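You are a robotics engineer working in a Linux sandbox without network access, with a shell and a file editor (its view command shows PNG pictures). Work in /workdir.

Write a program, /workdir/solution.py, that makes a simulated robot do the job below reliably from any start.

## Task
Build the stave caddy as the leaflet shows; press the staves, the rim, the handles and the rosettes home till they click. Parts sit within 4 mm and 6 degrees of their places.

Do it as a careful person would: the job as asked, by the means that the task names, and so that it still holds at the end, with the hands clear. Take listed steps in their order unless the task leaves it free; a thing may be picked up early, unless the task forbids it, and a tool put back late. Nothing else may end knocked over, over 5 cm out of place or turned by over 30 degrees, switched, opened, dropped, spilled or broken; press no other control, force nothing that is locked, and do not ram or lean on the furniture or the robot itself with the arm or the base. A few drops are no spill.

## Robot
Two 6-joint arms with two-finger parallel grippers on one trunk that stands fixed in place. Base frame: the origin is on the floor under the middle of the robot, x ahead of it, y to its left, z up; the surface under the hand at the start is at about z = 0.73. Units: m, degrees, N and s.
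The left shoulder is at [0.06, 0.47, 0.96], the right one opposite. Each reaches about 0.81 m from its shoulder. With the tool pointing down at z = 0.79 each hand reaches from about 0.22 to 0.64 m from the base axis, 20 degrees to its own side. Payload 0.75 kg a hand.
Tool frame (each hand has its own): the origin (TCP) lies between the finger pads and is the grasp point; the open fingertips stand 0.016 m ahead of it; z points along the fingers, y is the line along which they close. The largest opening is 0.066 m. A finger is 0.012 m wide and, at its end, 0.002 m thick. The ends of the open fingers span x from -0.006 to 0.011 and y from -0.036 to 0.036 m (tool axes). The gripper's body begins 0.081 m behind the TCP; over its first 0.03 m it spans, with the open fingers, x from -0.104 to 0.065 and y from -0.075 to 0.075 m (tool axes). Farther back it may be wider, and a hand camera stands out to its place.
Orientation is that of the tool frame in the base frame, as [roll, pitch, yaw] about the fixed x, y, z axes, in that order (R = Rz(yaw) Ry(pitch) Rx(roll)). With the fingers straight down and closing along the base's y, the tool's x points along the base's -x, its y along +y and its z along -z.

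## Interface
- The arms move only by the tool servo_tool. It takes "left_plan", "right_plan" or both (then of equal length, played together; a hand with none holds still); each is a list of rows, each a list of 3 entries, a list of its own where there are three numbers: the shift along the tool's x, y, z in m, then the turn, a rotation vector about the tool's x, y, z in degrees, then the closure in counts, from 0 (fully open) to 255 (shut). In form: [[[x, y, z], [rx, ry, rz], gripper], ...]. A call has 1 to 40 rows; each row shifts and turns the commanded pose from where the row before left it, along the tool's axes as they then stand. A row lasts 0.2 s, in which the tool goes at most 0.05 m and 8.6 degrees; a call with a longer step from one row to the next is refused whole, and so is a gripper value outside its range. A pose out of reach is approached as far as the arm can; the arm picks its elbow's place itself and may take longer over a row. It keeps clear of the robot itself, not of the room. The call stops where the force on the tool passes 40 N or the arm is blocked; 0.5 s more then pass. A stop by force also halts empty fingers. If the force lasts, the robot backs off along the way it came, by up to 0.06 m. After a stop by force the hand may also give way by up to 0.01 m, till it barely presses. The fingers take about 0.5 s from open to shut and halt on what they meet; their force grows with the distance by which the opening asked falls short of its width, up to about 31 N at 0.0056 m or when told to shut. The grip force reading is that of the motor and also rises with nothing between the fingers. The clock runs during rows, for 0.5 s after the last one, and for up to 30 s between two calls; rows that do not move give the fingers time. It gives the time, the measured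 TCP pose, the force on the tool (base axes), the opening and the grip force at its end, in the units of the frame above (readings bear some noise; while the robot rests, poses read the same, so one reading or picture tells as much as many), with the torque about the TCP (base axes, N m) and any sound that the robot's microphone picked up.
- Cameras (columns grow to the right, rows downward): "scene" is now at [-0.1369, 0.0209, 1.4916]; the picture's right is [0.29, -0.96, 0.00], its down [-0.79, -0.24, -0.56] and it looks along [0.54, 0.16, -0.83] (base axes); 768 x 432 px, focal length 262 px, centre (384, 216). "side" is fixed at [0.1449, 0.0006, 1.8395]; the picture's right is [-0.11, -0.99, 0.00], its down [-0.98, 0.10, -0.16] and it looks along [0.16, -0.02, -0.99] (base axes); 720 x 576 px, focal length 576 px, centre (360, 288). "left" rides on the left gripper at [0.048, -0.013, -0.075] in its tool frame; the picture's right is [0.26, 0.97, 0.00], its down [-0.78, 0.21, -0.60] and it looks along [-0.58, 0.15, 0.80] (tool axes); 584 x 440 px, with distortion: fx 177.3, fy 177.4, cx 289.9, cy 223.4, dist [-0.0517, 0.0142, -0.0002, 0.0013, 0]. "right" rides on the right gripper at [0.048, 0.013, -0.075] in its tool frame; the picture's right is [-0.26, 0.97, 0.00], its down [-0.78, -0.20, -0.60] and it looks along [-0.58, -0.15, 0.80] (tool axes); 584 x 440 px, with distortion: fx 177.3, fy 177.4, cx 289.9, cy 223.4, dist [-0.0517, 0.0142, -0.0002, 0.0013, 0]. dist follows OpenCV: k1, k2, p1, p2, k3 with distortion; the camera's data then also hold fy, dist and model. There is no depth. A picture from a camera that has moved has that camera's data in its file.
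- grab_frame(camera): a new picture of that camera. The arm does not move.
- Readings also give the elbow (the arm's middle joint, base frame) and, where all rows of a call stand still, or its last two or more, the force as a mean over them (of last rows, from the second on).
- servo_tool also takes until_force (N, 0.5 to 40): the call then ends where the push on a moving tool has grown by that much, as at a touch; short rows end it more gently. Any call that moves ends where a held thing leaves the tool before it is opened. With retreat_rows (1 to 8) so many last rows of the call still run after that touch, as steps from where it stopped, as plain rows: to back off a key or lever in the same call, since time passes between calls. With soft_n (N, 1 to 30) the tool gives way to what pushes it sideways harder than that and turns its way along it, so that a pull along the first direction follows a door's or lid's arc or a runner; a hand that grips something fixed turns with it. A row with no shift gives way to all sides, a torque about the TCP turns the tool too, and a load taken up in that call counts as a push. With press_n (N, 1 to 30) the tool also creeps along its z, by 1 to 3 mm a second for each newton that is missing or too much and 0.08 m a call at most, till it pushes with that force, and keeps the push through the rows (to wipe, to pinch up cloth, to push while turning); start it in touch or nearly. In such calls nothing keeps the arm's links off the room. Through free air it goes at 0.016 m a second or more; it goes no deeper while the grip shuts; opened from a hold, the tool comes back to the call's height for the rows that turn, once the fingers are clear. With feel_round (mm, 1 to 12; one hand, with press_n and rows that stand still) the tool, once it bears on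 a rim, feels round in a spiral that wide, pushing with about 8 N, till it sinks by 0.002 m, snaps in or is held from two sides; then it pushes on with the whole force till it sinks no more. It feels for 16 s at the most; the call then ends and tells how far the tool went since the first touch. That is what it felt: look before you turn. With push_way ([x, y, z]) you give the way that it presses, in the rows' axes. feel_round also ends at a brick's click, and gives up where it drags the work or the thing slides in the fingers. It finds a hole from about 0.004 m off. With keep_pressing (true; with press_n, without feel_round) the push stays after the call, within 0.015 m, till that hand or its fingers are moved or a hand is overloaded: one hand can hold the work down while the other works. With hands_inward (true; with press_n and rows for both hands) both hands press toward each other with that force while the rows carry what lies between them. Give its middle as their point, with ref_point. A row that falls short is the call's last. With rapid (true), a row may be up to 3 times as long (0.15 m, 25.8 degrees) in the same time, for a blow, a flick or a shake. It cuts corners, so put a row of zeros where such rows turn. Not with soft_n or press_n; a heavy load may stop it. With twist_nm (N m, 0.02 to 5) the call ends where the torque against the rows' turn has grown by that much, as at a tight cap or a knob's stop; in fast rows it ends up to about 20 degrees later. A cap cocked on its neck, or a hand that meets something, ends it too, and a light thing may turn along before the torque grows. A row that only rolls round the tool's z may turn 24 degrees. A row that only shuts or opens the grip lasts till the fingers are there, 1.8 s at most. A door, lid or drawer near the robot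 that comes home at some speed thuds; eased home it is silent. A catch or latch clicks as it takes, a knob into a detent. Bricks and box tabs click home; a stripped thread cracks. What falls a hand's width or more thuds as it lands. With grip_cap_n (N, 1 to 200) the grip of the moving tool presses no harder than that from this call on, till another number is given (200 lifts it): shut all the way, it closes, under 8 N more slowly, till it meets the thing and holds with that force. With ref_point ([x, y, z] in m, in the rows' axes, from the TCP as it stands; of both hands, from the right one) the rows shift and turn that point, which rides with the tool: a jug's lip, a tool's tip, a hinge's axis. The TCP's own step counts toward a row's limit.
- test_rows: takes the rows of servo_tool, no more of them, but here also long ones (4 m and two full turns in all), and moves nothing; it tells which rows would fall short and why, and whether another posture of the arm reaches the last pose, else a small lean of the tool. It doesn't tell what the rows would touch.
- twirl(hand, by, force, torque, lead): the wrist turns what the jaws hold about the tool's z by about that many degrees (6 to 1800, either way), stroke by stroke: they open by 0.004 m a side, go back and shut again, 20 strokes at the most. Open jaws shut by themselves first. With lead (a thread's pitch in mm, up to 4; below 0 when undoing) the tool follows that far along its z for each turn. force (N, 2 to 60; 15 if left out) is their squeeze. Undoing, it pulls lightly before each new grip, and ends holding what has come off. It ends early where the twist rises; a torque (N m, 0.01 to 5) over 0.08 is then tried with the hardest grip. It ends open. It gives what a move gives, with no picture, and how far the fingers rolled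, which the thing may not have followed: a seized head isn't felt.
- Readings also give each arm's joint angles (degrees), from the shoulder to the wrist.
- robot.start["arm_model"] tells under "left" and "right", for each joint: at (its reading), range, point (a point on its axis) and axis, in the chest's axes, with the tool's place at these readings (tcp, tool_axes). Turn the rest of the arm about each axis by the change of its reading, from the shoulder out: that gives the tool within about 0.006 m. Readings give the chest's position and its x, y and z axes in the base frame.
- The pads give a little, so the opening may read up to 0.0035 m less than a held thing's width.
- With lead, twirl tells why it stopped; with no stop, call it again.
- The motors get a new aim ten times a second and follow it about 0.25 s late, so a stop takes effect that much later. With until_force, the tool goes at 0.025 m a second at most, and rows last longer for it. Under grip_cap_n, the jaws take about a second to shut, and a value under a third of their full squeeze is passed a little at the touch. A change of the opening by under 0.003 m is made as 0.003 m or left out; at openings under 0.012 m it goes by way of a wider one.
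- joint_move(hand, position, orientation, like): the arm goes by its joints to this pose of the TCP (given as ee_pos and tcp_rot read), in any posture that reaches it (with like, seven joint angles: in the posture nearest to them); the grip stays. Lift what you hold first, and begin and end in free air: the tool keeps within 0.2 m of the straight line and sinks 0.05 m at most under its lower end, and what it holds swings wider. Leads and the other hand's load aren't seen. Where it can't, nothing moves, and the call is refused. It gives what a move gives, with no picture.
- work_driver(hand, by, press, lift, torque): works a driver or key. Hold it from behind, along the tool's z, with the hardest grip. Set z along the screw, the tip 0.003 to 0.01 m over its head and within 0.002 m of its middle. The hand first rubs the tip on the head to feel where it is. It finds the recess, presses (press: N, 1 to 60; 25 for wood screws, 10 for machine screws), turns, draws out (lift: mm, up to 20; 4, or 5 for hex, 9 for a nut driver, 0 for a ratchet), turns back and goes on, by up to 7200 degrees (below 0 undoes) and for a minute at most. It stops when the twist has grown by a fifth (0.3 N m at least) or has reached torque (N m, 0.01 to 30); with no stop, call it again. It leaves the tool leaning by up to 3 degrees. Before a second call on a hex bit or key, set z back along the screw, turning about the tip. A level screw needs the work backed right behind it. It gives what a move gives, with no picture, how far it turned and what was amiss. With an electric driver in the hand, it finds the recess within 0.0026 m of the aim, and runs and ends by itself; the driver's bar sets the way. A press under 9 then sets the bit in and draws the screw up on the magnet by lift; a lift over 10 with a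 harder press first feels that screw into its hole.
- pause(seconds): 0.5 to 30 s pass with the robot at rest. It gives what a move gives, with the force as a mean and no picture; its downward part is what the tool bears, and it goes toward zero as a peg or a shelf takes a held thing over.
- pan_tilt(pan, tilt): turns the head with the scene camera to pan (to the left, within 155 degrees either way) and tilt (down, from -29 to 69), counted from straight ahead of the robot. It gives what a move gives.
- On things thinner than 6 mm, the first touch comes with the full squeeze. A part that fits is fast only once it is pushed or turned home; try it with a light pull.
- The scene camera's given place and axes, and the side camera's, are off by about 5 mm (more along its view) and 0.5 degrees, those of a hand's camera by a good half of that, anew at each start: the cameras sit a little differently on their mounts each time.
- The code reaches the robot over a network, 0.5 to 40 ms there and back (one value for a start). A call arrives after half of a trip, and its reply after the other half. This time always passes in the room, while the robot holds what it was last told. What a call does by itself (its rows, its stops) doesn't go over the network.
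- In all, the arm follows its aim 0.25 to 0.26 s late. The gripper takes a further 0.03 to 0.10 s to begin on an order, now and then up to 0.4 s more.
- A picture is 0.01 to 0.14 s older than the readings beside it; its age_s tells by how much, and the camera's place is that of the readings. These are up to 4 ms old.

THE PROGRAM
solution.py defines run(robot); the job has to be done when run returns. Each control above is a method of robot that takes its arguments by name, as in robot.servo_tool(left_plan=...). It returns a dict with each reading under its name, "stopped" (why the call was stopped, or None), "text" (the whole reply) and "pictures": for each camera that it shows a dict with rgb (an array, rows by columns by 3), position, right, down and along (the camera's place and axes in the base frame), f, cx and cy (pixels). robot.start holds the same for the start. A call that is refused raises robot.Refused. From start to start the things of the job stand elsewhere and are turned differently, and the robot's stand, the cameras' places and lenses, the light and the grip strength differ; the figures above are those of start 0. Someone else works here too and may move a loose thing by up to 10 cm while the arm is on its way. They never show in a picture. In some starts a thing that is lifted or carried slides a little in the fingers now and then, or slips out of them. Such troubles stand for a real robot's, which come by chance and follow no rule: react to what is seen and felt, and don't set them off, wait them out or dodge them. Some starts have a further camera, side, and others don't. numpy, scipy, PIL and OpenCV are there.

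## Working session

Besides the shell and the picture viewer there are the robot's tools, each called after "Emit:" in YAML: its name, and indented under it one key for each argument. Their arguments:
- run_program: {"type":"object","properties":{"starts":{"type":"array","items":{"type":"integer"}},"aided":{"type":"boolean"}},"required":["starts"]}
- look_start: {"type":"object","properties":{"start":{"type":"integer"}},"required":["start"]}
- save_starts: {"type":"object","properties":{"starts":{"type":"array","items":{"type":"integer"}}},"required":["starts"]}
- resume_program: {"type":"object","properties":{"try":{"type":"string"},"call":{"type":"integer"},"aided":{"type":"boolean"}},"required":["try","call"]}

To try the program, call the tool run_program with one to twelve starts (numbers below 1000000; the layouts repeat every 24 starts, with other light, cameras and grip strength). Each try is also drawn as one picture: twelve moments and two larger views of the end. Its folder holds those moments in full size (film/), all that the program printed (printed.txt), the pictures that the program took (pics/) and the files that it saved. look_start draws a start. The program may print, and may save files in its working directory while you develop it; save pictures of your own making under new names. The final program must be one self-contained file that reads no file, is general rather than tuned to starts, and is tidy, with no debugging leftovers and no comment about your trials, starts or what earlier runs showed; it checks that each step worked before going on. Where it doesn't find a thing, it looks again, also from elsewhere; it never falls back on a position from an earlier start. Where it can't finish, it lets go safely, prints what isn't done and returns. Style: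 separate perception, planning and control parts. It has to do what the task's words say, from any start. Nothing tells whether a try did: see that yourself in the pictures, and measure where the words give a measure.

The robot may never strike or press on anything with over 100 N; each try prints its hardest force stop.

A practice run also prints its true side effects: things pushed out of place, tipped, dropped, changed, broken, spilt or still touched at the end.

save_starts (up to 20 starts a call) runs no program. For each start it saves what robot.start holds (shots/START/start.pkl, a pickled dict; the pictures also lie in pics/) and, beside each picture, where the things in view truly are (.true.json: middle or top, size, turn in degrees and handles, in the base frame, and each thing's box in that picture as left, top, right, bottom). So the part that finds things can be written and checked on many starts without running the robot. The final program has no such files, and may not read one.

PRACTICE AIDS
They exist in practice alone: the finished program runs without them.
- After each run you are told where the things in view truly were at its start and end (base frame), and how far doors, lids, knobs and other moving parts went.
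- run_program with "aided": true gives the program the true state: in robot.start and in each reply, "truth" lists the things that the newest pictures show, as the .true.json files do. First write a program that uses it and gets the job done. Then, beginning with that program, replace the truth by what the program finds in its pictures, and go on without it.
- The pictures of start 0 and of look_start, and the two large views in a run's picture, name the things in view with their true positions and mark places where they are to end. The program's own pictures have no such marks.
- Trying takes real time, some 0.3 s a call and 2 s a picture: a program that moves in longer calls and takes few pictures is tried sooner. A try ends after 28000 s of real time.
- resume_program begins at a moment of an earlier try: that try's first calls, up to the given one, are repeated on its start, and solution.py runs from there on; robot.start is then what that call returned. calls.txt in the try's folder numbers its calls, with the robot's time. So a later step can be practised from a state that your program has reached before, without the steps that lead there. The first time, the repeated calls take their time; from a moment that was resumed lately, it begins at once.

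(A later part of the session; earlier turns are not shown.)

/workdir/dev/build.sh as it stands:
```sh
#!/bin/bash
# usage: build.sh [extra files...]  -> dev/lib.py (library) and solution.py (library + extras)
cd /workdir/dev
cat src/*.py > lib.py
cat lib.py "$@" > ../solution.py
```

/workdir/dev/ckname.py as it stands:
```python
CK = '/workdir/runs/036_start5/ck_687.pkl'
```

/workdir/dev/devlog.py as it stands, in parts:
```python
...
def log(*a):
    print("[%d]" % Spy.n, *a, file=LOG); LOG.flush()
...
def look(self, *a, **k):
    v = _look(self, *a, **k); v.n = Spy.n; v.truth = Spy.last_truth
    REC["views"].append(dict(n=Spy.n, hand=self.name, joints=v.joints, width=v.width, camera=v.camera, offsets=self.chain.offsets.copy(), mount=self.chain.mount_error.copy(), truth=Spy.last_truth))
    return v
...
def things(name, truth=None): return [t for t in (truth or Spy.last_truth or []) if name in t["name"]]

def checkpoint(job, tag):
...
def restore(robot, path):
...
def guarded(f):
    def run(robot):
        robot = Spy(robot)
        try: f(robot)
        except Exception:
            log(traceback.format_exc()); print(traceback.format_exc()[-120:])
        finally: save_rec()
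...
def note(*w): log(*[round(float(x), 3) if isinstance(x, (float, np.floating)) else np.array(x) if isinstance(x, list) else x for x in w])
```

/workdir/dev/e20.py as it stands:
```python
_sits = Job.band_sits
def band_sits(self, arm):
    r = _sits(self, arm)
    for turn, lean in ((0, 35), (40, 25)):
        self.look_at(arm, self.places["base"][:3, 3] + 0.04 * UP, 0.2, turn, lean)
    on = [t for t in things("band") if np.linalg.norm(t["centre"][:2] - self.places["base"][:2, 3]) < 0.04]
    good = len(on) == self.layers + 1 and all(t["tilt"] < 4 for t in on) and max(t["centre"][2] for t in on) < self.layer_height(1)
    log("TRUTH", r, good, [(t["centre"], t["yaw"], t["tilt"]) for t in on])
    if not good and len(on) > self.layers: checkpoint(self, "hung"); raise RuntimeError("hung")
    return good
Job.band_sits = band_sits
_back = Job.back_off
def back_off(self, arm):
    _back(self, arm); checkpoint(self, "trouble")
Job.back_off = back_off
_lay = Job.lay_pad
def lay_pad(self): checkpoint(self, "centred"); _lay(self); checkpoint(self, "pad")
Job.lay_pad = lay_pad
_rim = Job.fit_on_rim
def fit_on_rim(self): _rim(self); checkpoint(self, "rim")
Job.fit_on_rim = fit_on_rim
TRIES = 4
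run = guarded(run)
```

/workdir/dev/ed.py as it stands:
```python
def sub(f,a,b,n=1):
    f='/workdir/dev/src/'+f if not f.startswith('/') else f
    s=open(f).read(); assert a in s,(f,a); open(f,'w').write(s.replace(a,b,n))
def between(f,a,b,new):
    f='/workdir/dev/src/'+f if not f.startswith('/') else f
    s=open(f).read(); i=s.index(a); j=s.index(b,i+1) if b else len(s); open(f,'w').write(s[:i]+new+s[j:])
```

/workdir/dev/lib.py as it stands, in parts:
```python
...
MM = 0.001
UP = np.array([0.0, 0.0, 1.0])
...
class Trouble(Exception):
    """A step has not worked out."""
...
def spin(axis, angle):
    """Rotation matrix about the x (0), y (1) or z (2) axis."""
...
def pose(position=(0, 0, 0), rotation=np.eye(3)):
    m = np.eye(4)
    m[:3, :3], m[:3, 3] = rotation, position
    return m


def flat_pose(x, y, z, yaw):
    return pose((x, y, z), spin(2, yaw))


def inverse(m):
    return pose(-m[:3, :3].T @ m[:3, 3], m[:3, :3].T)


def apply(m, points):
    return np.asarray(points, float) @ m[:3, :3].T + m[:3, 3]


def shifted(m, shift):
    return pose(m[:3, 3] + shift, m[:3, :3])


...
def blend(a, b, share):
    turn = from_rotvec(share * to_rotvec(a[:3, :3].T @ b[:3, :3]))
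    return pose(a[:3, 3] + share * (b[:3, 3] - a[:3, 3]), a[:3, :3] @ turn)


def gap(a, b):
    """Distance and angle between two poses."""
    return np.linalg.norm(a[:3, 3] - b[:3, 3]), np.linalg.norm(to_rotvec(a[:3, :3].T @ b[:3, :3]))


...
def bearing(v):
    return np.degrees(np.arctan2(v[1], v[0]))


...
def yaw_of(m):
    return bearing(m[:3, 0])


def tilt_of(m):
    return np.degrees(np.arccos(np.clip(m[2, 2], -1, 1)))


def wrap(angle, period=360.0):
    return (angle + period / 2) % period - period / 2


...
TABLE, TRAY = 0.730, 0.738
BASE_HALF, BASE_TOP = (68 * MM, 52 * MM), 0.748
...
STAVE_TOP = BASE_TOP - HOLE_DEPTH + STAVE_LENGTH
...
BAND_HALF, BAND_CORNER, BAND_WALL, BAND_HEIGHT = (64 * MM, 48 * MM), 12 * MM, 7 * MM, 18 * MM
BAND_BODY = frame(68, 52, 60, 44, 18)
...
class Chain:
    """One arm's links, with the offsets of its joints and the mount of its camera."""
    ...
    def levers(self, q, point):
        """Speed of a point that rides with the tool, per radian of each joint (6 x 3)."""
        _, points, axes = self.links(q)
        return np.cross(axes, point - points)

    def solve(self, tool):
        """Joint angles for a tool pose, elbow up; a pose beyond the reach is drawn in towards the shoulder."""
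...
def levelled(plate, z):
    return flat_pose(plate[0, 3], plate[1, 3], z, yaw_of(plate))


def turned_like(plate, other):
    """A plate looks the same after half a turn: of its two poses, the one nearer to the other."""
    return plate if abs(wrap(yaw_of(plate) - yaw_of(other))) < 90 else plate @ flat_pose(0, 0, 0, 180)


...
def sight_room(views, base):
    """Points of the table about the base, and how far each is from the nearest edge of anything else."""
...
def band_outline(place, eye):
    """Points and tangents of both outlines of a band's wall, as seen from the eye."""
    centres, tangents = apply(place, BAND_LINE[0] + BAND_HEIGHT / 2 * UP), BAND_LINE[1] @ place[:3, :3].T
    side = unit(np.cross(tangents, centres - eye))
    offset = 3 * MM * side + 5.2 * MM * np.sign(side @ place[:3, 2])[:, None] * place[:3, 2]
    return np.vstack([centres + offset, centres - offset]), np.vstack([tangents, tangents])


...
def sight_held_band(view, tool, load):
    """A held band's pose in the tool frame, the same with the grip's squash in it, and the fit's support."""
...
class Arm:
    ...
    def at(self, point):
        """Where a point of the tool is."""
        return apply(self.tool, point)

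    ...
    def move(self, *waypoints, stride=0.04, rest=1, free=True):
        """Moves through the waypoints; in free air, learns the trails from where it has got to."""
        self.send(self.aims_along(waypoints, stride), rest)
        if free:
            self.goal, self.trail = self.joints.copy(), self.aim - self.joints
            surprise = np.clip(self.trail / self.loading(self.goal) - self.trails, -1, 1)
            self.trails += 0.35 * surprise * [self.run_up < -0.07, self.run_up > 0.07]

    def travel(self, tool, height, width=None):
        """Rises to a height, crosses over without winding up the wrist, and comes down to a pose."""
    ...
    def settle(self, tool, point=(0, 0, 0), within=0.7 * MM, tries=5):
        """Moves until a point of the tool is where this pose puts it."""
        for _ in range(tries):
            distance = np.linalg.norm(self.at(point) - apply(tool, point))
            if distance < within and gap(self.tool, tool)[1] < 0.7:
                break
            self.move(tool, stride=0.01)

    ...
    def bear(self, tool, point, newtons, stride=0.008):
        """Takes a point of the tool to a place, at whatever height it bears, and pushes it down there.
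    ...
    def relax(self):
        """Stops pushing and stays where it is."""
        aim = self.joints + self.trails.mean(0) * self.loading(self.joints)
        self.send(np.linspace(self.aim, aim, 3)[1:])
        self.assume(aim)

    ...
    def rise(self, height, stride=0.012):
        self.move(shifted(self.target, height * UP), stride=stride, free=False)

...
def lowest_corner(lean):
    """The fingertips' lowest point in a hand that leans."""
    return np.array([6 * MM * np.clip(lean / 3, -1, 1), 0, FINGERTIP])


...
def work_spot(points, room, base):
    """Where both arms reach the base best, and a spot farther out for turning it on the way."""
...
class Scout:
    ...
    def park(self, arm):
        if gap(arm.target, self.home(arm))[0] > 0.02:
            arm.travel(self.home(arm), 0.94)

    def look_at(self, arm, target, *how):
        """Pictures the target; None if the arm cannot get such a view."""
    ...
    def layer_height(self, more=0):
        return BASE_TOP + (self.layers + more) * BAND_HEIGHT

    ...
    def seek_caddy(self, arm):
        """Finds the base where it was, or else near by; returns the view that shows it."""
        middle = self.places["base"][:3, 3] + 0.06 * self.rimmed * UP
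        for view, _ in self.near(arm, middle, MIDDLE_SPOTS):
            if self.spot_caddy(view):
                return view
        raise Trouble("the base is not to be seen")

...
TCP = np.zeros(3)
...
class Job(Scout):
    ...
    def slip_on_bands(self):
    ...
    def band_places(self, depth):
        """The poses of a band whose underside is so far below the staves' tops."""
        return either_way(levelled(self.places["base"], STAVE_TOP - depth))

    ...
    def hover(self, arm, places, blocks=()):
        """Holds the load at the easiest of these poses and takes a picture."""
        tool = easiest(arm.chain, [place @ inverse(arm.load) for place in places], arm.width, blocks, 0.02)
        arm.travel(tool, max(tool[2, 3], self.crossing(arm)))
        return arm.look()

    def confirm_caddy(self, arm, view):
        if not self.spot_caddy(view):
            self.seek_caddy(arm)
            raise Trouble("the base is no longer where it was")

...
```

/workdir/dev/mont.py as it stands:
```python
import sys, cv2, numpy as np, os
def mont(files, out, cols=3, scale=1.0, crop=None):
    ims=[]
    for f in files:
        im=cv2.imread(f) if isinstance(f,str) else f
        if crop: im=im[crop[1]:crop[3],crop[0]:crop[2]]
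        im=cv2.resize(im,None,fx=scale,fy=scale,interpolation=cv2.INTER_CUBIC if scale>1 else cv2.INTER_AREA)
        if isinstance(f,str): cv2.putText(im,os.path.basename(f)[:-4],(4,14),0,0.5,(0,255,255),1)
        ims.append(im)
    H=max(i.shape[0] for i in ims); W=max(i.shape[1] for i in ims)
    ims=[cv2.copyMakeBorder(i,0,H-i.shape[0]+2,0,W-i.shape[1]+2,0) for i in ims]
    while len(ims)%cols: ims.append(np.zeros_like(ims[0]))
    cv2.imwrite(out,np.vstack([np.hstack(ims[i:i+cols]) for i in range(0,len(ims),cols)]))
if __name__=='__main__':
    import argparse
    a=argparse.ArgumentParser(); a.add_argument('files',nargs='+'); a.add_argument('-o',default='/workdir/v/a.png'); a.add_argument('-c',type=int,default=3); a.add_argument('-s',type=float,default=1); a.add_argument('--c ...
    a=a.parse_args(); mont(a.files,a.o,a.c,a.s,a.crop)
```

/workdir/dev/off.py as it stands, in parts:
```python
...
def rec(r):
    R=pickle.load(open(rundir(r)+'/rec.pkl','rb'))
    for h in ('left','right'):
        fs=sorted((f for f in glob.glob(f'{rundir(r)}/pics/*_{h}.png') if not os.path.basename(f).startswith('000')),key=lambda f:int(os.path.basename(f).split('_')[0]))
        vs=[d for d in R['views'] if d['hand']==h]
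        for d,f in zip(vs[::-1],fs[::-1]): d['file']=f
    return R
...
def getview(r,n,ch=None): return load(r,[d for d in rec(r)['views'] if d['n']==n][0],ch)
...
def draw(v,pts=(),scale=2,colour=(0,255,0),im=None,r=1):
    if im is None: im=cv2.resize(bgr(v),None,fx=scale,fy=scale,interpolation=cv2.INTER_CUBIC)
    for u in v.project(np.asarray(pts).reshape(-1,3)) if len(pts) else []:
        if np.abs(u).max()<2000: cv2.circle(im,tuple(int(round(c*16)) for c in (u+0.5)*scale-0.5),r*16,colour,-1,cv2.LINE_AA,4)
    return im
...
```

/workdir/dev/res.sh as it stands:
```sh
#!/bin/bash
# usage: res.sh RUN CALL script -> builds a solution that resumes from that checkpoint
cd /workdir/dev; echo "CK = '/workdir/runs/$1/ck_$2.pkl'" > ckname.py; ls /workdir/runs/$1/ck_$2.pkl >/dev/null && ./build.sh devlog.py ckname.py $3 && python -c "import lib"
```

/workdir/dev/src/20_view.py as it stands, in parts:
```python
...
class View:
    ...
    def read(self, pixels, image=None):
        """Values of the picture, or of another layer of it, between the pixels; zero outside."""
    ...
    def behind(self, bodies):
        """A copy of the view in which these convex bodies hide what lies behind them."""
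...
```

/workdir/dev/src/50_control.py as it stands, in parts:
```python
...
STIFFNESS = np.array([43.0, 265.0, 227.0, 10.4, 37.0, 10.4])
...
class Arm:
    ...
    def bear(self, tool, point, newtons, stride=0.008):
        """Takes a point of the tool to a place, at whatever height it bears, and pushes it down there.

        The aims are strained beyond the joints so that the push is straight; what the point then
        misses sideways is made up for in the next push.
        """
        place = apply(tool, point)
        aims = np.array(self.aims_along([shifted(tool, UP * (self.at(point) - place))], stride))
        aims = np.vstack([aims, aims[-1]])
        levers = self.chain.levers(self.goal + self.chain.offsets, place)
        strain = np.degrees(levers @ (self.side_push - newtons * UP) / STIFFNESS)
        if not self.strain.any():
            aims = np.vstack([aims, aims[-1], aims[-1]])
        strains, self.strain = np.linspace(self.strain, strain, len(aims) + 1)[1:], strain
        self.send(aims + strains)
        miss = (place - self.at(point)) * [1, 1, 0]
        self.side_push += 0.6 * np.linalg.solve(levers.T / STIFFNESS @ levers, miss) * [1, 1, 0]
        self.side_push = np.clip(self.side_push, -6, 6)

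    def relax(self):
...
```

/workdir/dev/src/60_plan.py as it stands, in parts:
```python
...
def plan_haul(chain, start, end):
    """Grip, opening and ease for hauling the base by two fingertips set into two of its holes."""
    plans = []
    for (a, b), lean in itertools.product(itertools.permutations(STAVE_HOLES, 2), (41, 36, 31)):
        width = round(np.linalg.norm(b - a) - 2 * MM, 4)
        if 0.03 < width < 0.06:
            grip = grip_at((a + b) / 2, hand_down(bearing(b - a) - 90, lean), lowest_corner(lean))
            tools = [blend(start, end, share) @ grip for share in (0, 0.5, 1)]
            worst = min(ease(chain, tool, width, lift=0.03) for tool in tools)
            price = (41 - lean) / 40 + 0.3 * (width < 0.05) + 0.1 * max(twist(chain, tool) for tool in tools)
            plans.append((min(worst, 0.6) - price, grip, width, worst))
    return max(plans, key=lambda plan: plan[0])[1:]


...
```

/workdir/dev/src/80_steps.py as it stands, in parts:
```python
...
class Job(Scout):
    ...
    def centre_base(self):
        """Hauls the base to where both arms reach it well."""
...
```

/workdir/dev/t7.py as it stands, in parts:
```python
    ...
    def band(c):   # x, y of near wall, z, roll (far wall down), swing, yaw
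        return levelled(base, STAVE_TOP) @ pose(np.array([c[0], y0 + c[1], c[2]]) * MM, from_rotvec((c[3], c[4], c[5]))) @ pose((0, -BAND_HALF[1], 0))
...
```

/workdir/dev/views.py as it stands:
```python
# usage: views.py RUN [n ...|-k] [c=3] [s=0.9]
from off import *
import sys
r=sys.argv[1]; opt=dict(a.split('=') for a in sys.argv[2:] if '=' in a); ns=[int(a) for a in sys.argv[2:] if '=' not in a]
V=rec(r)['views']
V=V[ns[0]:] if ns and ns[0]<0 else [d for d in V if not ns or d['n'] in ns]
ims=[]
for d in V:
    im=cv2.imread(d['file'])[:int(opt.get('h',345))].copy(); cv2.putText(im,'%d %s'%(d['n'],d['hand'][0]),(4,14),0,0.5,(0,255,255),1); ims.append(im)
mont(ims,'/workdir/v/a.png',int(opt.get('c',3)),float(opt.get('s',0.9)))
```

```bash
cd /workdir/dev; python - <<'E'
from ed import *
sub('50_control.py','''        self.side_push += 0.6 * np.linalg.solve(levers.T / STIFFNESS @ levers, miss) * [1, 1, 0]
        self.side_push = np.clip(self.side_push, -6, 6)
''','''        wanted = self.side_push + 0.6 * np.linalg.solve(levers.T / STIFFNESS @ levers, miss) * [1, 1, 0]
        axes = spin(2, bearing(place - self.chain.shoulder))
        self.side_push = axes @ np.clip(wanted @ axes, -6, 6)
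''')
sub('60_plan.py','''    """Grip, opening and ease for hauling the base by two fingertips set into two of its holes."""''','''    """Merit, grip and opening for hauling the base by two fingertips set into two of its holes."""''')
sub('60_plan.py','''            plans.append((min(worst, 0.6) - price, grip, width, worst))
    return max(plans, key=lambda plan: plan[0])[1:]''','''            plans.append((min(worst, 0.6) - price, grip, width))
    return max(plans, key=lambda plan: plan[0])''')
E
./build.sh devlog.py e20.py >/dev/null; python - <<'E'
from off import *
L,R=Chain('left'),Chain('right')
spot=flat_pose(0.31,-0.02,BASE_TOP,-10); far=shifted(spot,(0.09,0,0))
for x,y in ((0.507,-0.05),(0.55,0.0),(0.56,0.05),(0.6,-0.08),(0.45,0.0),(0.4,-0.02)):
    row=[]
    for yaw in range(-90,90,20):
        base=flat_pose(x,y,BASE_TOP,yaw)
        turn = wrap(yaw_of(spot) - yaw_of(base), 180)
        way, detour = (np.linalg.norm((end - base)[:2, 3]) for end in (spot, far))
        end, way = (far, detour) if abs(turn) > 20 + way / 0.0015 and way < detour else (spot, way)
        limit = 10 + way / 0.0015
        e=flat_pose(*end[:3, 3], yaw_of(base) + np.clip(turn, -limit, limit))
        row.append('%5.2f/%5.2f'%(plan_haul(L,base,e)[0],plan_haul(R,base,e)[0]))
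    print(x,y,*row)
E
for f in ../runs/040_*/log.txt ../runs/035*/log.txt; do grep -h "\] spot\|\] base\|haul\|depth\|TROUBLE the fingert" $f | cut -d']' -f2- | tr '\n' ';' | cut -c1-330; echo; done
```

```text
0.507 -0.05 -0.94/ 0.42 -0.59/ 0.42 -0.94/ 0.30 -0.44/ 0.37  0.22/ 0.41  0.22/ 0.41  0.42/ 0.42  0.42/ 0.42  0.42/ 0.42
0.55 0.0 -0.77/ 0.42 -0.34/ 0.28 -0.44/ 0.37 -0.35/ 0.35  0.22/-0.18  0.22/-0.44  0.38/-0.36  0.42/-0.45  0.31/-0.35
0.56 0.05  0.06/ 0.30  0.36/ 0.37  0.35/ 0.37  0.34/-0.33  0.35/-0.88  0.31/-0.92  0.42/-0.94  0.42/-0.95  0.42/-0.94
0.6 -0.08 -0.94/ 0.42 -0.95/ 0.29 -0.96/ 0.37 -0.92/ 0.17 -0.93/-0.18 -0.94/ 0.04 -0.94/-0.04 -0.93/ 0.05 -0.74/-0.02
0.45 0.0  0.43/ 0.42  0.39/ 0.42  0.43/ 0.42  0.43/ 0.37  0.42/ 0.41  0.42/ 0.41  0.42/ 0.42  0.38/ 0.42  0.42/ 0.38
0.4 -0.02  0.43/ 0.42  0.33/ 0.42  0.43/ 0.42  0.43/ 0.42  0.42/ 0.41  0.42/ 0.42  0.42/ 0.42  0.35/ 0.42  0.37/ 0.30
 spot [ 0.31 -0.03] [ 0.4  -0.03]; base [ 0.51 -0.05] -84.642; haul 0.056 -0.774 139.0; base [ 0.51 -0.05] -84.622; haul 0.056 -0.774 139.0; base [ 0.51 -0.05] -84.61; haul 0.056 -0.775 139.0; base [ 0.51 -0.05] -84.665; haul 0.056 -0.775 139.0; base [ 0.51 -0.05] -84.643; haul 0.056 -0.775 139.0; base [ 0.51 -0.05] -84.62; haul

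 spot [ 0.36 -0.03] [ 0.45 -0.03]; base [ 0.54 -0.01] 129.902; haul 0.057 0.759 149.0; depth -1.698; base [ 0.37 -0.01] -170.486; haul 0.057 1.0 139.0; depth -2.217; base [ 0.36 -0.02] 171.482;

 spot [ 0.36 -0.03] [ 0.45 -0.03]; base [ 0.56 -0.06] -22.192; haul 0.057 0.491 144.0; depth 3.494; base [ 0.37 -0.03] -9.075;

 spot [ 0.31 -0.02] [ 0.4  -0.02];

 spot [0.36 0.04] [0.46 0.05]; base [0.54 0.03] 169.396; haul 0.056 1.0 149.0; depth -2.181; base [0.37 0.05] 175.245;

 spot [ 0.35 -0.02] [ 0.44 -0.02]; base [0.51 0.01] 178.653; haul 0.056 0.564 139.0; depth -1.127; base [ 0.36 -0.01] 167.233;

 spot [ 0.31 -0.02] [ 0.4  -0.03]; base [ 0.43 -0.07] -165.265; haul 0.056 0.792 139.0; depth -0.466; base [ 0.32 -0.02] -175.053;

 spot [ 0.36 -0.02] [ 0.45 -0.02]; base [ 0.55 -0.05] 115.305; haul 0.057 0.055 149.0; depth -2.218; base [ 0.36 -0.02] 173.311;

 spot [0.31 0.01] [0.4  0.03]; base [0.48 0.04] -144.54; haul 0.056 1.0 139.0; depth -0.228; base [0.34 0.01] -148.891; haul 0.057 0.746 139.0; depth -1.094; base [0.32 0.01] -176.427;

 spot [ 0.31 -0.02] [ 0.4  -0.02]; base [ 0.36 -0.02] -159.91; haul 0.057 1.0 139.0; depth -0.837; base [ 0.31 -0.02] 172.833;

 spot [ 0.36 -0.02] [ 0.45 -0.02]; base [ 0.56 -0.  ] -110.332; haul 0.056 0.612 139.0; depth -1.735; TROUBLE the fingertips have come out of the holes; base [0.49 0.  ] -134.783; haul 0.056 1.0 139.0; depth -0.961; base [ 0.37 -0.01] 169.714;

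 spot [ 0.31 -0.02] [ 0.4  -0.02]; base [0.47 0.02] -149.55; haul 0.056 1.0 139.0; depth -0.666; base [ 0.31 -0.02] 170.214;

 spot [ 0.31 -0.02] [ 0.4  -0.02]; base [ 0.41 -0.05] 31.591; haul 0.056 1.0 139.0; depth -0.715; base [ 0.31 -0.02] -13.558;

 spot [0.31 0.02] [0.4  0.04]; base [0.44 0.08] -25.426; haul 0.057 1.0 139.0; depth 0.322; base [0.31 0.03] -10.449;
```

```bash
cd /workdir/dev; python - <<'E'
from ed import *
between('80_steps.py','    def centre_base(self):','    # The pad','''    def centre_base(self):
        """Hauls the base to where both arms reach it well."""
        spot, far = work_spot(*sight_room([view for _, view in self.table_views], self.places["base"]), self.places["base"])
        note("spot", spot[:2, 3], far[:2, 3])
        arm = self.right
        for _ in range(8):
            self.seek_caddy(arm)
            base = self.places["base"]
            turn = wrap(yaw_of(spot) - yaw_of(base), 180)
            way, detour = (np.linalg.norm((end - base)[:2, 3]) for end in (spot, far))
            note("base", base[:2, 3], yaw_of(base))
            if way < 0.015 and abs(turn) < 18:
                break
            end, way = (far, detour) if abs(turn) > 20 + way / 0.0015 and way < detour else (spot, way)
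            end = flat_pose(*end[:3, 3], yaw_of(base) + np.sign(turn) * min(abs(turn), 10 + way / 0.0015))
            other = self.left if arm is self.right else self.right
            if plan_haul(other.chain, base, end)[0] > plan_haul(arm.chain, base, end)[0] + 0.1:
                self.park(arm)
                arm = other
                continue
            try:
                self.haul(arm, base, end)
            except Trouble as trouble:
                note("TROUBLE", trouble)
            arm.relax()
            arm.rise(0.04)
            arm.closure = 0
        self.park(self.left)

    def haul(self, arm, start, end):
        merit, grip, width = plan_haul(arm.chain, start, end)
        note("haul", arm.name, width, merit, tilt_of(grip))
        corner = lowest_corner(30)
        arm.travel(shifted(start @ grip, 6 * MM * UP), 0.85, width)
        arm.settle(shifted(start @ grip, 6 * MM * UP), corner, within=1.2 * MM)
        arm.move(shifted(start @ grip, -3 * MM * UP), stride=0.004, free=False)
        arm.bear(start @ grip, corner, 8)
        depth = arm.at(corner)[2]
        note("depth", (depth - BASE_TOP) / MM)
        if depth < BASE_TOP - 0.011:
            raise Trouble("the fingertips have missed the base")
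        distance, angle = gap(start, end)
        count = int(max(distance / 0.018, angle / 8)) + 1
        for share in np.r_[np.arange(1, count + 1) / count, 1]:
            arm.bear(blend(start, end, share) @ grip, corner, 8)
            self.places["base"] = levelled(arm.tool @ inverse(grip), BASE_TOP)
            if arm.at(corner)[2] > depth + 3.5 * MM:
                raise Trouble("the fingertips have come out of the holes")

''')
E
python - <<'E'
from off import *
for f in sorted(glob.glob('/workdir/runs/040_*')+glob.glob('/workdir/runs/035_*')):
    R=rec(f); seen={}; out=[]
    for d in R['views']:
        for t in d['truth'] or []:
            nm=t['name']; c=np.array(t['centre'])
            L=seen.setdefault(nm,[])
            if not any(np.linalg.norm(c-o)<0.006 for o in L):
                if d['n']>60 and c[2]<0.752 and nm!='stave': out.append('%d %s %s'%(d['n'],nm[:8],np.round(c[:2],2)))
                L.append(c)
    print(f[-11:],out)
print(seen.keys())
E
```

```text
035_start10 ['74 drilled  [0.35 0.02]', '90 drilled  [0.32 0.01]']
035_start11 ['68 drilled  [ 0.31 -0.02]', '576 drilled  [ 0.33 -0.06]']
/035_start5 ['64 drilled  [0.49 0.  ]', '84 drilled  [ 0.36 -0.02]', '534 plaited  [0.38 0.35]']
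/035_start6 ['71 drilled  [ 0.31 -0.02]']
/035_start7 ['66 drilled  [ 0.31 -0.02]']
/035_start8 ['69 drilled  [0.3  0.02]', '156 wooden s [0.35 0.11]']
040_start12 []
040_start13 ['75 drilled  [ 0.37 -0.01]', '86 drilled  [ 0.35 -0.02]', '303 drilled  [ 0.36 -0.02]']
040_start15 ['72 drilled  [ 0.36 -0.03]']
040_start16 []
040_start18 ['71 drilled  [0.36 0.05]']
040_start19 ['71 drilled  [ 0.36 -0.01]', '708 drilled  [ 0.36 -0.02]', '838 drilled  [ 0.47 -0.03]', '842 drilled  [ 0.47 -0.03]']
040_start20 ['71 drilled  [ 0.32 -0.03]']
040_start21 ['73 drilled  [ 0.36 -0.01]']
dict_keys(['drilled caddy base', 'lining pad', 'plaited band', 'wooden stave'])
```

```bash
cd /workdir/dev; grep -h "checkpoint stave" ../runs/040_start{12,13,15,19,20,21}/log.txt | awk 'NR%10==0'; cat e16.py; cat > e21.py <<'E'
ERR = [(5, 0, 0), (-5, 0, 0), (6, 2, 2), (-6, -2, -2)]
def show(job, arm, tag, band):
    arm.look()
    on = [t for t in things("band") if np.linalg.norm(t["centre"][:2] - band[:2, 3]) < 0.05]
    b = things("base")
    if on and b:
        t = max(on, key=lambda t: t["centre"][2]); b = b[0]
        B = turned_like(flat_pose(*b["centre"][:2], STAVE_TOP, b["yaw"]), band)
        log(tag, apply(inverse(B), t["centre"]) / MM, "yaw", wrap(t["yaw"] - b["yaw"], 180), "tilt", t["tilt"], "base", b["centre"][:2], "w", arm.width, "tcp", apply(inverse(band), arm.at(TCP)) / MM)
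def put_band(self, arm):
    view = self.hover(arm, self.band_places(-0.022))
    load, squashed, backing = sight_held_band(view, arm.tool, arm.load)
    self.confirm_caddy(arm, view.behind([apply(arm.tool @ squashed, bar) for bar in BAND_BODY]))
    true = min(self.band_places(0), key=lambda place: gap(place, arm.tool @ load)[1])
    e = ERR[self.layers]; band = true @ flat_pose(e[0] * MM, e[1] * MM, 0, e[2]); log("ERR", e)

    def wall_at(along, out, up, roll):
        return band @ pose(np.array([along, out, up]) * MM, spin(0, -roll)) @ pose((0, -BAND_HALF[1], 0)) @ inverse(load)

    arm.move(wall_at(0, 39, 8, 9))
    arm.settle(wall_at(0, 39, 6, 9), within=0.8 * MM)
    arm.move(wall_at(0, 39, -1, 9), stride=0.004, free=False)
    show(self, arm, "set", true)
    arm.grip(arm.width + 3.2 * MM)
    show(self, arm, "loose", true)
    arm.move(wall_at(0, 39, -1, 0), stride=0.003, free=False)
    show(self, arm, "droop", true)
    arm.move(wall_at(5, 39, -1, 0), stride=0.003, free=False)
    show(self, arm, "plus", true)
    arm.move(wall_at(-5, 39, -1, 0), stride=0.003, free=False)
    show(self, arm, "minus", true)
    arm.move(wall_at(0, 39, -1, 0), wall_at(0, 49, -1, 4), stride=0.003, free=False)
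    show(self, arm, "drawn", true)
    arm.move(wall_at(0, 49, -8, 9), stride=0.003, free=False)
    show(self, arm, "low", true)
    arm.grip(0.015)
    arm.rise(0.05)
Job.put_band = put_band
def band_sits(self, arm):
    arm.closure = 0; self.seek_caddy(arm)
    for turn, lean in ((0, 35), (40, 25)):
        self.look_at(arm, self.places["base"][:3, 3] + 0.04 * UP, 0.2, turn, lean)
    on = [t for t in things("band") if np.linalg.norm(t["centre"][:2] - self.places["base"][:2, 3]) < 0.04]
    good = len(on) == self.layers + 1 and all(t["tilt"] < 4 for t in on) and max(t["centre"][2] for t in on) < self.layer_height(1)
    log("TRUTH", good, [(t["centre"], t["yaw"], t["tilt"]) for t in on[-1:]])
    if not good and len(on) > self.layers: checkpoint(self, "hung"); raise RuntimeError("hung")
    return good
Job.band_sits = band_sits
@guarded
def run(robot):
    job = restore(robot, CK)
    job.slip_on_bands()
E
./res.sh 040_start21 $(grep "checkpoint stave" ../runs/040_start21/log.txt | tail -1 | tr -dc 0-9) e21.py; cat ckname.py
```

```text
[420] checkpoint stave
[443] checkpoint stave
[362] checkpoint stave
[379] checkpoint stave
[451] checkpoint stave
[404] checkpoint stave
TRIES = 2
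@guarded
def run(robot):
    job = restore(robot, CK); job.rosettes = []; job.rimmed = True
    job.fit_on_handles(); job.fit_on_rosettes(); job.look_at(job.right, job.places["base"][:3, 3] + 0.08 * UP, 0.2, 0, 30); job.park(job.right)
CK = '/workdir/runs/040_start21/ck_404.pkl'
```

Emit:
resume_program:
  try: "040_start21"
  call: 404
  aided: true

```text
start 21: the program ran to its end; ended at 771 s after 49 calls; force stops 0; side effects: none; picture: runs/041_start21/film.png
truly, at the start (base frame, m): drilled caddy base middle [0.544, -0.046, 0.739], turned -64.0 degrees; lining pad middle [0.399, -0.43, 0.745], turned 2.0 degrees; plaited band middle [0.569, 0.152, 0.747], turned 76.0 degrees; plaited band middle [0.404, 0.354, 0.747], turned -89.0 degrees; plaited band middle [0.592, 0.326, 0.747], turned -154.0 degrees; plaited band middle [0.389, 0.193, 0.747], turned -12.0 degrees; wooden stave middle [0.585, -0.236, 0.786], turned -93.0 degrees; wooden stave middle [0.583, -0.285, 0.786], turned -93.0 degrees; wooden stave middle [0.58, -0.335, 0.786], turned -93.0 degrees; wooden stave middle [0.578, -0.385, 0.786], turned -93.0 degrees; wooden stave middle [0.576, -0.435, 0.786], turned -93.0 degrees; wooden stave middle [0.63, -0.238, 0.786], turned -93.0 degrees; wooden stave middle [0.628, -0.288, 0.786], turned -93.0 degrees; wooden stave middle [0.625, -0.338, 0.786], turned -93.0 degrees; wooden stave middle [0.623, -0.387, 0.786], turned -93.0 degrees; wooden stave middle [0.621, -0.437, 0.786], turned -93.0 degrees
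truly, at the end (base frame, m): drilled caddy base middle [0.355, -0.011, 0.739], turned -7.0 degrees; lining pad middle [0.354, -0.011, 0.755], turned -7.0 degrees; plaited band middle [0.367, -0.012, 0.803], turned -7.0 degrees; plaited band middle [0.404, 0.354, 0.747], turned -89.0 degrees; plaited band middle [0.592, 0.326, 0.747], turned -154.0 degrees; plaited band middle [0.389, 0.194, 0.747], turned -12.0 degrees; wooden stave middle [0.395, 0.023, 0.784], turned -46.0 degrees; wooden stave middle [0.411, 0.001, 0.784], turned -24.0 degrees; wooden stave middle [0.359, 0.027, 0.784], turned -46.0 degrees; wooden stave middle [0.324, 0.031, 0.784], turned -41.0 degrees; wooden stave middle [0.407, -0.035, 0.784], turned -56.0 degrees; wooden stave middle [0.303, 0.014, 0.784], turned -38.0 degrees; wooden stave middle [0.386, -0.052, 0.784], turned -51.0 degrees; wooden stave middle [0.351, -0.048, 0.784], turned -47.0 degrees; wooden stave middle [0.299, -0.022, 0.784], turned -42.0 degrees; wooden stave middle [0.315, -0.044, 0.784], turned -34.0 degrees
ng")
                                                                     ^^^^^^^^^^^^^^^^^^^^^^^^^^
RuntimeError: hung
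```

```bash
cd /workdir/runs; cut -c1-190 041*/log.txt | grep -v "caddy\|band again\|checkpoint"
```

```text
[415] band grip [574.78 145.19 736.99] 0.776 0.929 0.0 [18.  48.  21.1]
[422] closed 0.006 [-0.44 -0.71 -0.11]
[425] held band [-0.87 -0.05  0.04  2.57 -0.32] [0.76 0.76]
[425] ERR (5, 0, 0)
[433] set [ 5.82 -6.34 18.  ] yaw 0.0 tilt 9 base [0.355, -0.011] w 0.0062 tcp [24.2  41.76 21.64]
[435] loose [ 5.94 -7.33  7.  ] yaw 0.0 tilt 6 base [0.355, -0.011] w 0.0097 tcp [23.36 41.25 20.43]
[437] droop [ 5.94 -7.33  4.  ] yaw 1.0 tilt 14 base [0.355, -0.011] w 0.0095 tcp [23.35 39.71 18.37]
[439] plus [10.03 -7.84  4.  ] yaw 0.0 tilt 14 base [0.355, -0.011] w 0.0095 tcp [27.78 39.29 18.03]
[441] minus [ 3.08 -8.69  7.  ] yaw 2.0 tilt 14 base [0.355, -0.011] w 0.0095 tcp [19.67 38.5  22.12]
[443] drawn [5.96 0.73 9.  ] yaw 1.0 tilt 11 base [0.355, -0.011] w 0.0097 tcp [23.08 49.15 20.65]
[445] low [6.83 1.85 6.  ] yaw 0.0 tilt 7 base [0.355, -0.011] w 0.0097 tcp [23.42 50.93 13.75]
[453] TRUTH False [([0.367, -0.012, 0.803], -7.0, 34)]
[453] Traceback (most recent call last):
  File "solution.py", line 2468, in run
    try: f(robot)
         ~^^^^^^^
  File "solution.py", line 2526, in run
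    job.slip_on_bands()
    ~~~~~~~~~~~~~~~~~^^
  File "solution.py", line 2118, in slip_on_bands
    self.persist(self.left, self.take_band, self.put_band, self.band_sits)
    ~~~~~~~~~~~~^^^^^^^^^^^^^^^^^^^^^^^^^^^^^^^^^^^^^^^^^^^^^^^^^^^^^^^^^^
  File "solution.py", line 1887, in persist
    if not arm.holds and sits(arm):
                         ~~~~^^^^^
  File "solution.py", line 2520, in band_sits
                                                                     ^^^^^^^^^^^^^^^^^^^^^^^^^^
RuntimeError: hung
```

```bash
cd /workdir/dev; python views.py 041_start21 425 433 437 441 443 445 449 451 453 c=3 s=0.85 h=300
```

```text
(no output)
```

View /workdir/v/a.png

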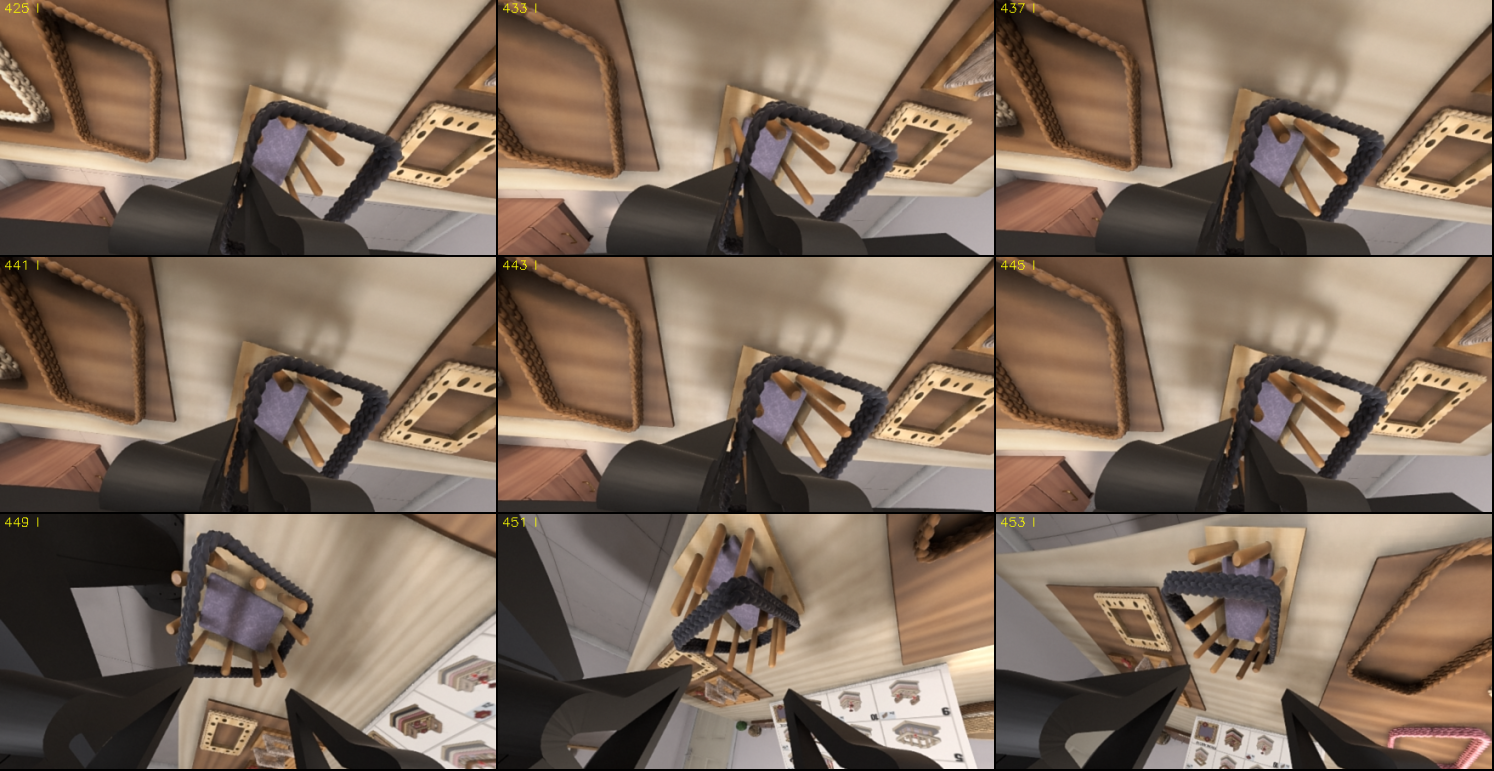

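```bash
cd /workdir/dev; python - <<'E'
s=open('e21.py').read()
i=s.index("    arm.move(wall_at(0, 39, 8, 9))"); j=s.index("    arm.grip(0.015)")
s=s[:i]+'''    arm.move(wall_at(-6, 39, 8, 9))
    arm.settle(wall_at(-6, 39, 6, 9), within=0.8 * MM)
    arm.move(wall_at(-6, 39, -1, 9), stride=0.004, free=False)
    show(self, arm, "set", true)
    arm.grip(arm.width + 3.2 * MM)
    arm.move(wall_at(-6, 39, -1, -3), stride=0.003, free=False)
    show(self, arm, "droop", true)
    arm.move(wall_at(8, 39, -2, -3), stride=0.003, free=False)
    show(self, arm, "plus", true)
    arm.move(wall_at(1, 39, -2, -3), stride=0.003, free=False)
    show(self, arm, "back", true)
    arm.move(wall_at(1, 49, -2, 3), stride=0.003, free=False)
    show(self, arm, "drawn", true)
    arm.move(wall_at(1, 49, -9, 9), stride=0.003, free=False)
    show(self, arm, "low", true)
'''+s[j:]
s=s.replace("np.array([along, out, up])","np.array([along * np.sign(inverse(load)[0, 3]), out, up])")
s=s.replace("ERR = [(5, 0, 0), (-5, 0, 0), (6, 2, 2), (-6, -2, -2)]","ERR = [(4, 0, 0), (-4, 0, 0), (4, 2, 2), (-4, -2, -2)]")
s=s.replace('raise RuntimeError("hung")','raise SystemError')
open('e21.py','w').write(s)
s=open('devlog.py').read()
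s=s.replace("        except Exception:\n","        except SystemError: log('END')\n        except Exception:\n")
open('devlog.py','w').write(s)
E
./res.sh 040_start21 404 e21.py
```

```text
(no output)
```

Emit:
resume_program:
  try: "040_start21"
  call: 404
  aided: true

```text
start 21: the program ran to its end; ended at 897 s after 131 calls; force stops 0; side effects: none; picture: runs/042_start21/film.png
truly, at the start (base frame, m): drilled caddy base middle [0.544, -0.046, 0.739], turned -64.0 degrees; lining pad middle [0.399, -0.43, 0.745], turned 2.0 degrees; plaited band middle [0.569, 0.152, 0.747], turned 76.0 degrees; plaited band middle [0.404, 0.354, 0.747], turned -89.0 degrees; plaited band middle [0.592, 0.326, 0.747], turned -154.0 degrees; plaited band middle [0.389, 0.193, 0.747], turned -12.0 degrees; wooden stave middle [0.585, -0.236, 0.786], turned -93.0 degrees; wooden stave middle [0.583, -0.285, 0.786], turned -93.0 degrees; wooden stave middle [0.58, -0.335, 0.786], turned -93.0 degrees; wooden stave middle [0.578, -0.385, 0.786], turned -93.0 degrees; wooden stave middle [0.576, -0.435, 0.786], turned -93.0 degrees; wooden stave middle [0.63, -0.238, 0.786], turned -93.0 degrees; wooden stave middle [0.628, -0.288, 0.786], turned -93.0 degrees; wooden stave middle [0.625, -0.338, 0.786], turned -93.0 degrees; wooden stave middle [0.623, -0.387, 0.786], turned -93.0 degrees; wooden stave middle [0.621, -0.437, 0.786], turned -93.0 degrees
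truly, at the end (base frame, m): drilled caddy base middle [0.351, -0.008, 0.739], turned -3.0 degrees; lining pad middle [0.35, -0.008, 0.755], turned -3.0 degrees; plaited band middle [0.351, -0.007, 0.757], turned -3.0 degrees; plaited band middle [0.349, -0.009, 0.775], turned -3.0 degrees; plaited band middle [0.356, -0.008, 0.817], turned 176.0 degrees; plaited band middle [0.389, 0.193, 0.747], turned -12.0 degrees; wooden stave middle [0.389, 0.028, 0.784], turned -43.0 degrees; wooden stave middle [0.406, 0.007, 0.784], turned -21.0 degrees; wooden stave middle [0.353, 0.03, 0.784], turned -43.0 degrees; wooden stave middle [0.317, 0.032, 0.784], turned -38.0 degrees; wooden stave middle [0.404, -0.029, 0.784], turned -52.0 degrees; wooden stave middle [0.298, 0.013, 0.784], turned -35.0 degrees; wooden stave middle [0.384, -0.048, 0.784], turned -48.0 degrees; wooden stave middle [0.349, -0.046, 0.784], turned -44.0 degrees; wooden stave middle [0.296, -0.023, 0.784], turned -39.0 degrees; wooden stave middle [0.313, -0.044, 0.784], turned -31.0 degrees
```

```bash
cd /workdir/runs; cut -c1-150 042*/log.txt | grep -v "caddy\|band again\|checkpoint\|closed"
```

```text
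[415] band grip [574.25 145.28 737.39] 0.313 0.929 0.0 [18.  48.  21.1]
[426] held band [-1.05 -0.27  0.74  0.18 -0.29] [0.81 0.82]
[426] ERR (4, 0, 0)
[434] set [-0.14 -7.07 18.  ] yaw 0.0 tilt 9 base [0.355, -0.011] w 0.0062 tcp [18.57 41.35 20.6 ]
[437] droop [-1.25 -6.2  -3.  ] yaw 0.0 tilt 15 base [0.355, -0.011] w 0.0092 tcp [17.05 39.47 17.69]
[439] plus [  2.45 -11.79   0.  ] yaw -3.0 tilt 12 base [0.355, -0.01] w 0.0095 tcp [25.73 34.64 16.81]
[441] back [ 2.21 -9.8   1.  ] yaw -1.0 tilt 14 base [0.355, -0.01] w 0.0095 tcp [24.17 37.27 19.7 ]
[443] drawn [ 2.11 -0.75  2.  ] yaw 0.0 tilt 10 base [0.355, -0.01] w 0.0097 tcp [22.45 48.03 18.25]
[445] low [1.99 0.24 0.  ] yaw 0.0 tilt 4 base [0.355, -0.01] w 0.0097 tcp [22.66 50.27 11.73]
[453] TRUTH True [([0.355, -0.01, 0.757], -6.0, 0)]
[463] band grip [410.13 352.77 737.  ] 0.916 0.96 0.0 [-18.   48.   21.1]
[472] held band [-5.81 -1.79  3.13 -4.11  0.28] [0.48 0.62]
[472] ERR (-4, 0, 0)
[476] set [ 2.72 -5.71 17.  ] yaw 1.0 tilt 9 base [0.355, -0.01] w 0.0062 tcp [-21.84  42.95  21.27]
[479] droop [ 3.47 -3.6   2.  ] yaw 3.0 tilt 9 base [0.355, -0.011] w 0.0092 tcp [-22.79  40.18  18.08]
[481] plus [ 0.35 -4.99 -1.  ] yaw 5.0 tilt 12 base [0.353, -0.008] w 0.0097 tcp [-32.58  39.96  17.71]
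[483] back [ 3.41 -5.78  5.  ] yaw 6.0 tilt 5 base [0.353, -0.008] w 0.0095 tcp [-31.44  38.13  16.43]
[485] drawn [0. 0. 1.] yaw 0.0 tilt 10 base [0.353, -0.008] w 0.0097 tcp [-29.15  49.28  17.85]
[487] low [-1.07  0.93 -1.  ] yaw 0.0 tilt 6 base [0.353, -0.007] w 0.0097 tcp [-29.85  52.12  11.4 ]
[495] TRUTH True [([0.351, -0.009, 0.775], -3.0, 0)]
[499] band grip [598.76 319.53 739.05] 0.401 0.971 0.0 [-18.   48.   21.1]
[508] held band [-0.17  0.28 -1.55  1.59  0.1 ] [0.68 0.69]
[508] ERR (4, 2, 2)
[516] set [ 8.19 -2.43 17.  ] yaw 3.0 tilt 9 base [0.353, -0.008] w 0.0062 tcp [-10.71  44.75  18.71]
[519] droop [ 10.06  -1.65 -15.  ] yaw 0.0 tilt 22 base [0.352, -0.009] w 0.0103 tcp [-9.14 41.94 18.11]
[521] plus [  9.03  -0.69 -13.  ] yaw 3.0 tilt 22 base [0.352, -0.009] w 0.0103 tcp [-19.6   41.    20.05]
[523] back [ 11.06  -1.61 -14.  ] yaw 3.0 tilt 24 base [0.352, -0.009] w 0.0103 tcp [-16.14  41.01  17.04]
[525] drawn [ 10.96   1.38 -16.  ] yaw 0.0 tilt 22 base [0.352, -0.009] w 0.01 tcp [-16.71  50.21  20.62]
[527] low [ 11.96   1.42 -15.  ] yaw -2.0 tilt 22 base [0.352, -0.009] w 0.0103 tcp [-15.25  52.09  15.23]
[535] TRUTH False [([0.356, -0.008, 0.817], 176.0, 22)]
[535] END
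```

```bash
cd /workdir/dev; grep -B3 "\[486\] band again" ../runs/040_start20/log.txt | cut -c1-120; python - <<'E'
from off import *
ims=[]
for r,ns,p in (('040_start19',(410,412,414),(0.44,0.41)),('040_start20',(482,484,486),(0.36,0.29))):
    for n in ns:
        v=getview(r,n); t=min(things('band',v.truth),key=lambda t:np.linalg.norm(np.subtract(t['centre'][:2],p))); print(n,t)
        b=flat_pose(*t['centre'][:2],TRAY,t['yaw'])
        im=draw(v,band_outline(b,v.eye)[0][::3],1)
        ims.append(im[:300])
mont(ims,'/workdir/v/a.png',3,0.85)
E
```

```text
[480] TRUTH True True [([0.317, -0.027, 0.757], -176.0, 0)]
[480] checkpoint band
[484] band grip [369.19 288.82 725.32] 0.662 0.966 0.0 [-18.   48.   21.1]
[486] band again [ 1.19 -1.11 -2.67] 0.655
410 {'name': 'plaited band', 'centre': [0.43, 0.415, 0.747], 'size': [0.135, 0.103, 0.018], 'yaw': 178.0, 'tilt': 0, 'foot_top_z': [0.738, 0.756]}
412 {'name': 'plaited band', 'centre': [0.43, 0.415, 0.747], 'size': [0.135, 0.103, 0.018], 'yaw': 178.0, 'tilt': 0, 'foot_top_z': [0.738, 0.756]}
414 {'name': 'plaited band', 'centre': [0.43, 0.415, 0.747], 'size': [0.135, 0.103, 0.018], 'yaw': 178.0, 'tilt': 0, 'foot_top_z': [0.738, 0.756]}
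482 {'name': 'plaited band', 'centre': [0.362, 0.285, 0.747], 'size': [0.135, 0.103, 0.018], 'yaw': 157.0, 'tilt': 0, 'foot_top_z': [0.738, 0.756]}
484 {'name': 'plaited band', 'centre': [0.362, 0.285, 0.747], 'size': [0.135, 0.103, 0.018], 'yaw': 157.0, 'tilt': 0, 'foot_top_z': [0.738, 0.756]}
486 {'name': 'plaited band', 'centre': [0.362, 0.285, 0.747], 'size': [0.135, 0.103, 0.018], 'yaw': 157.0, 'tilt': 0, 'foot_top_z': [0.738, 0.756]}
```

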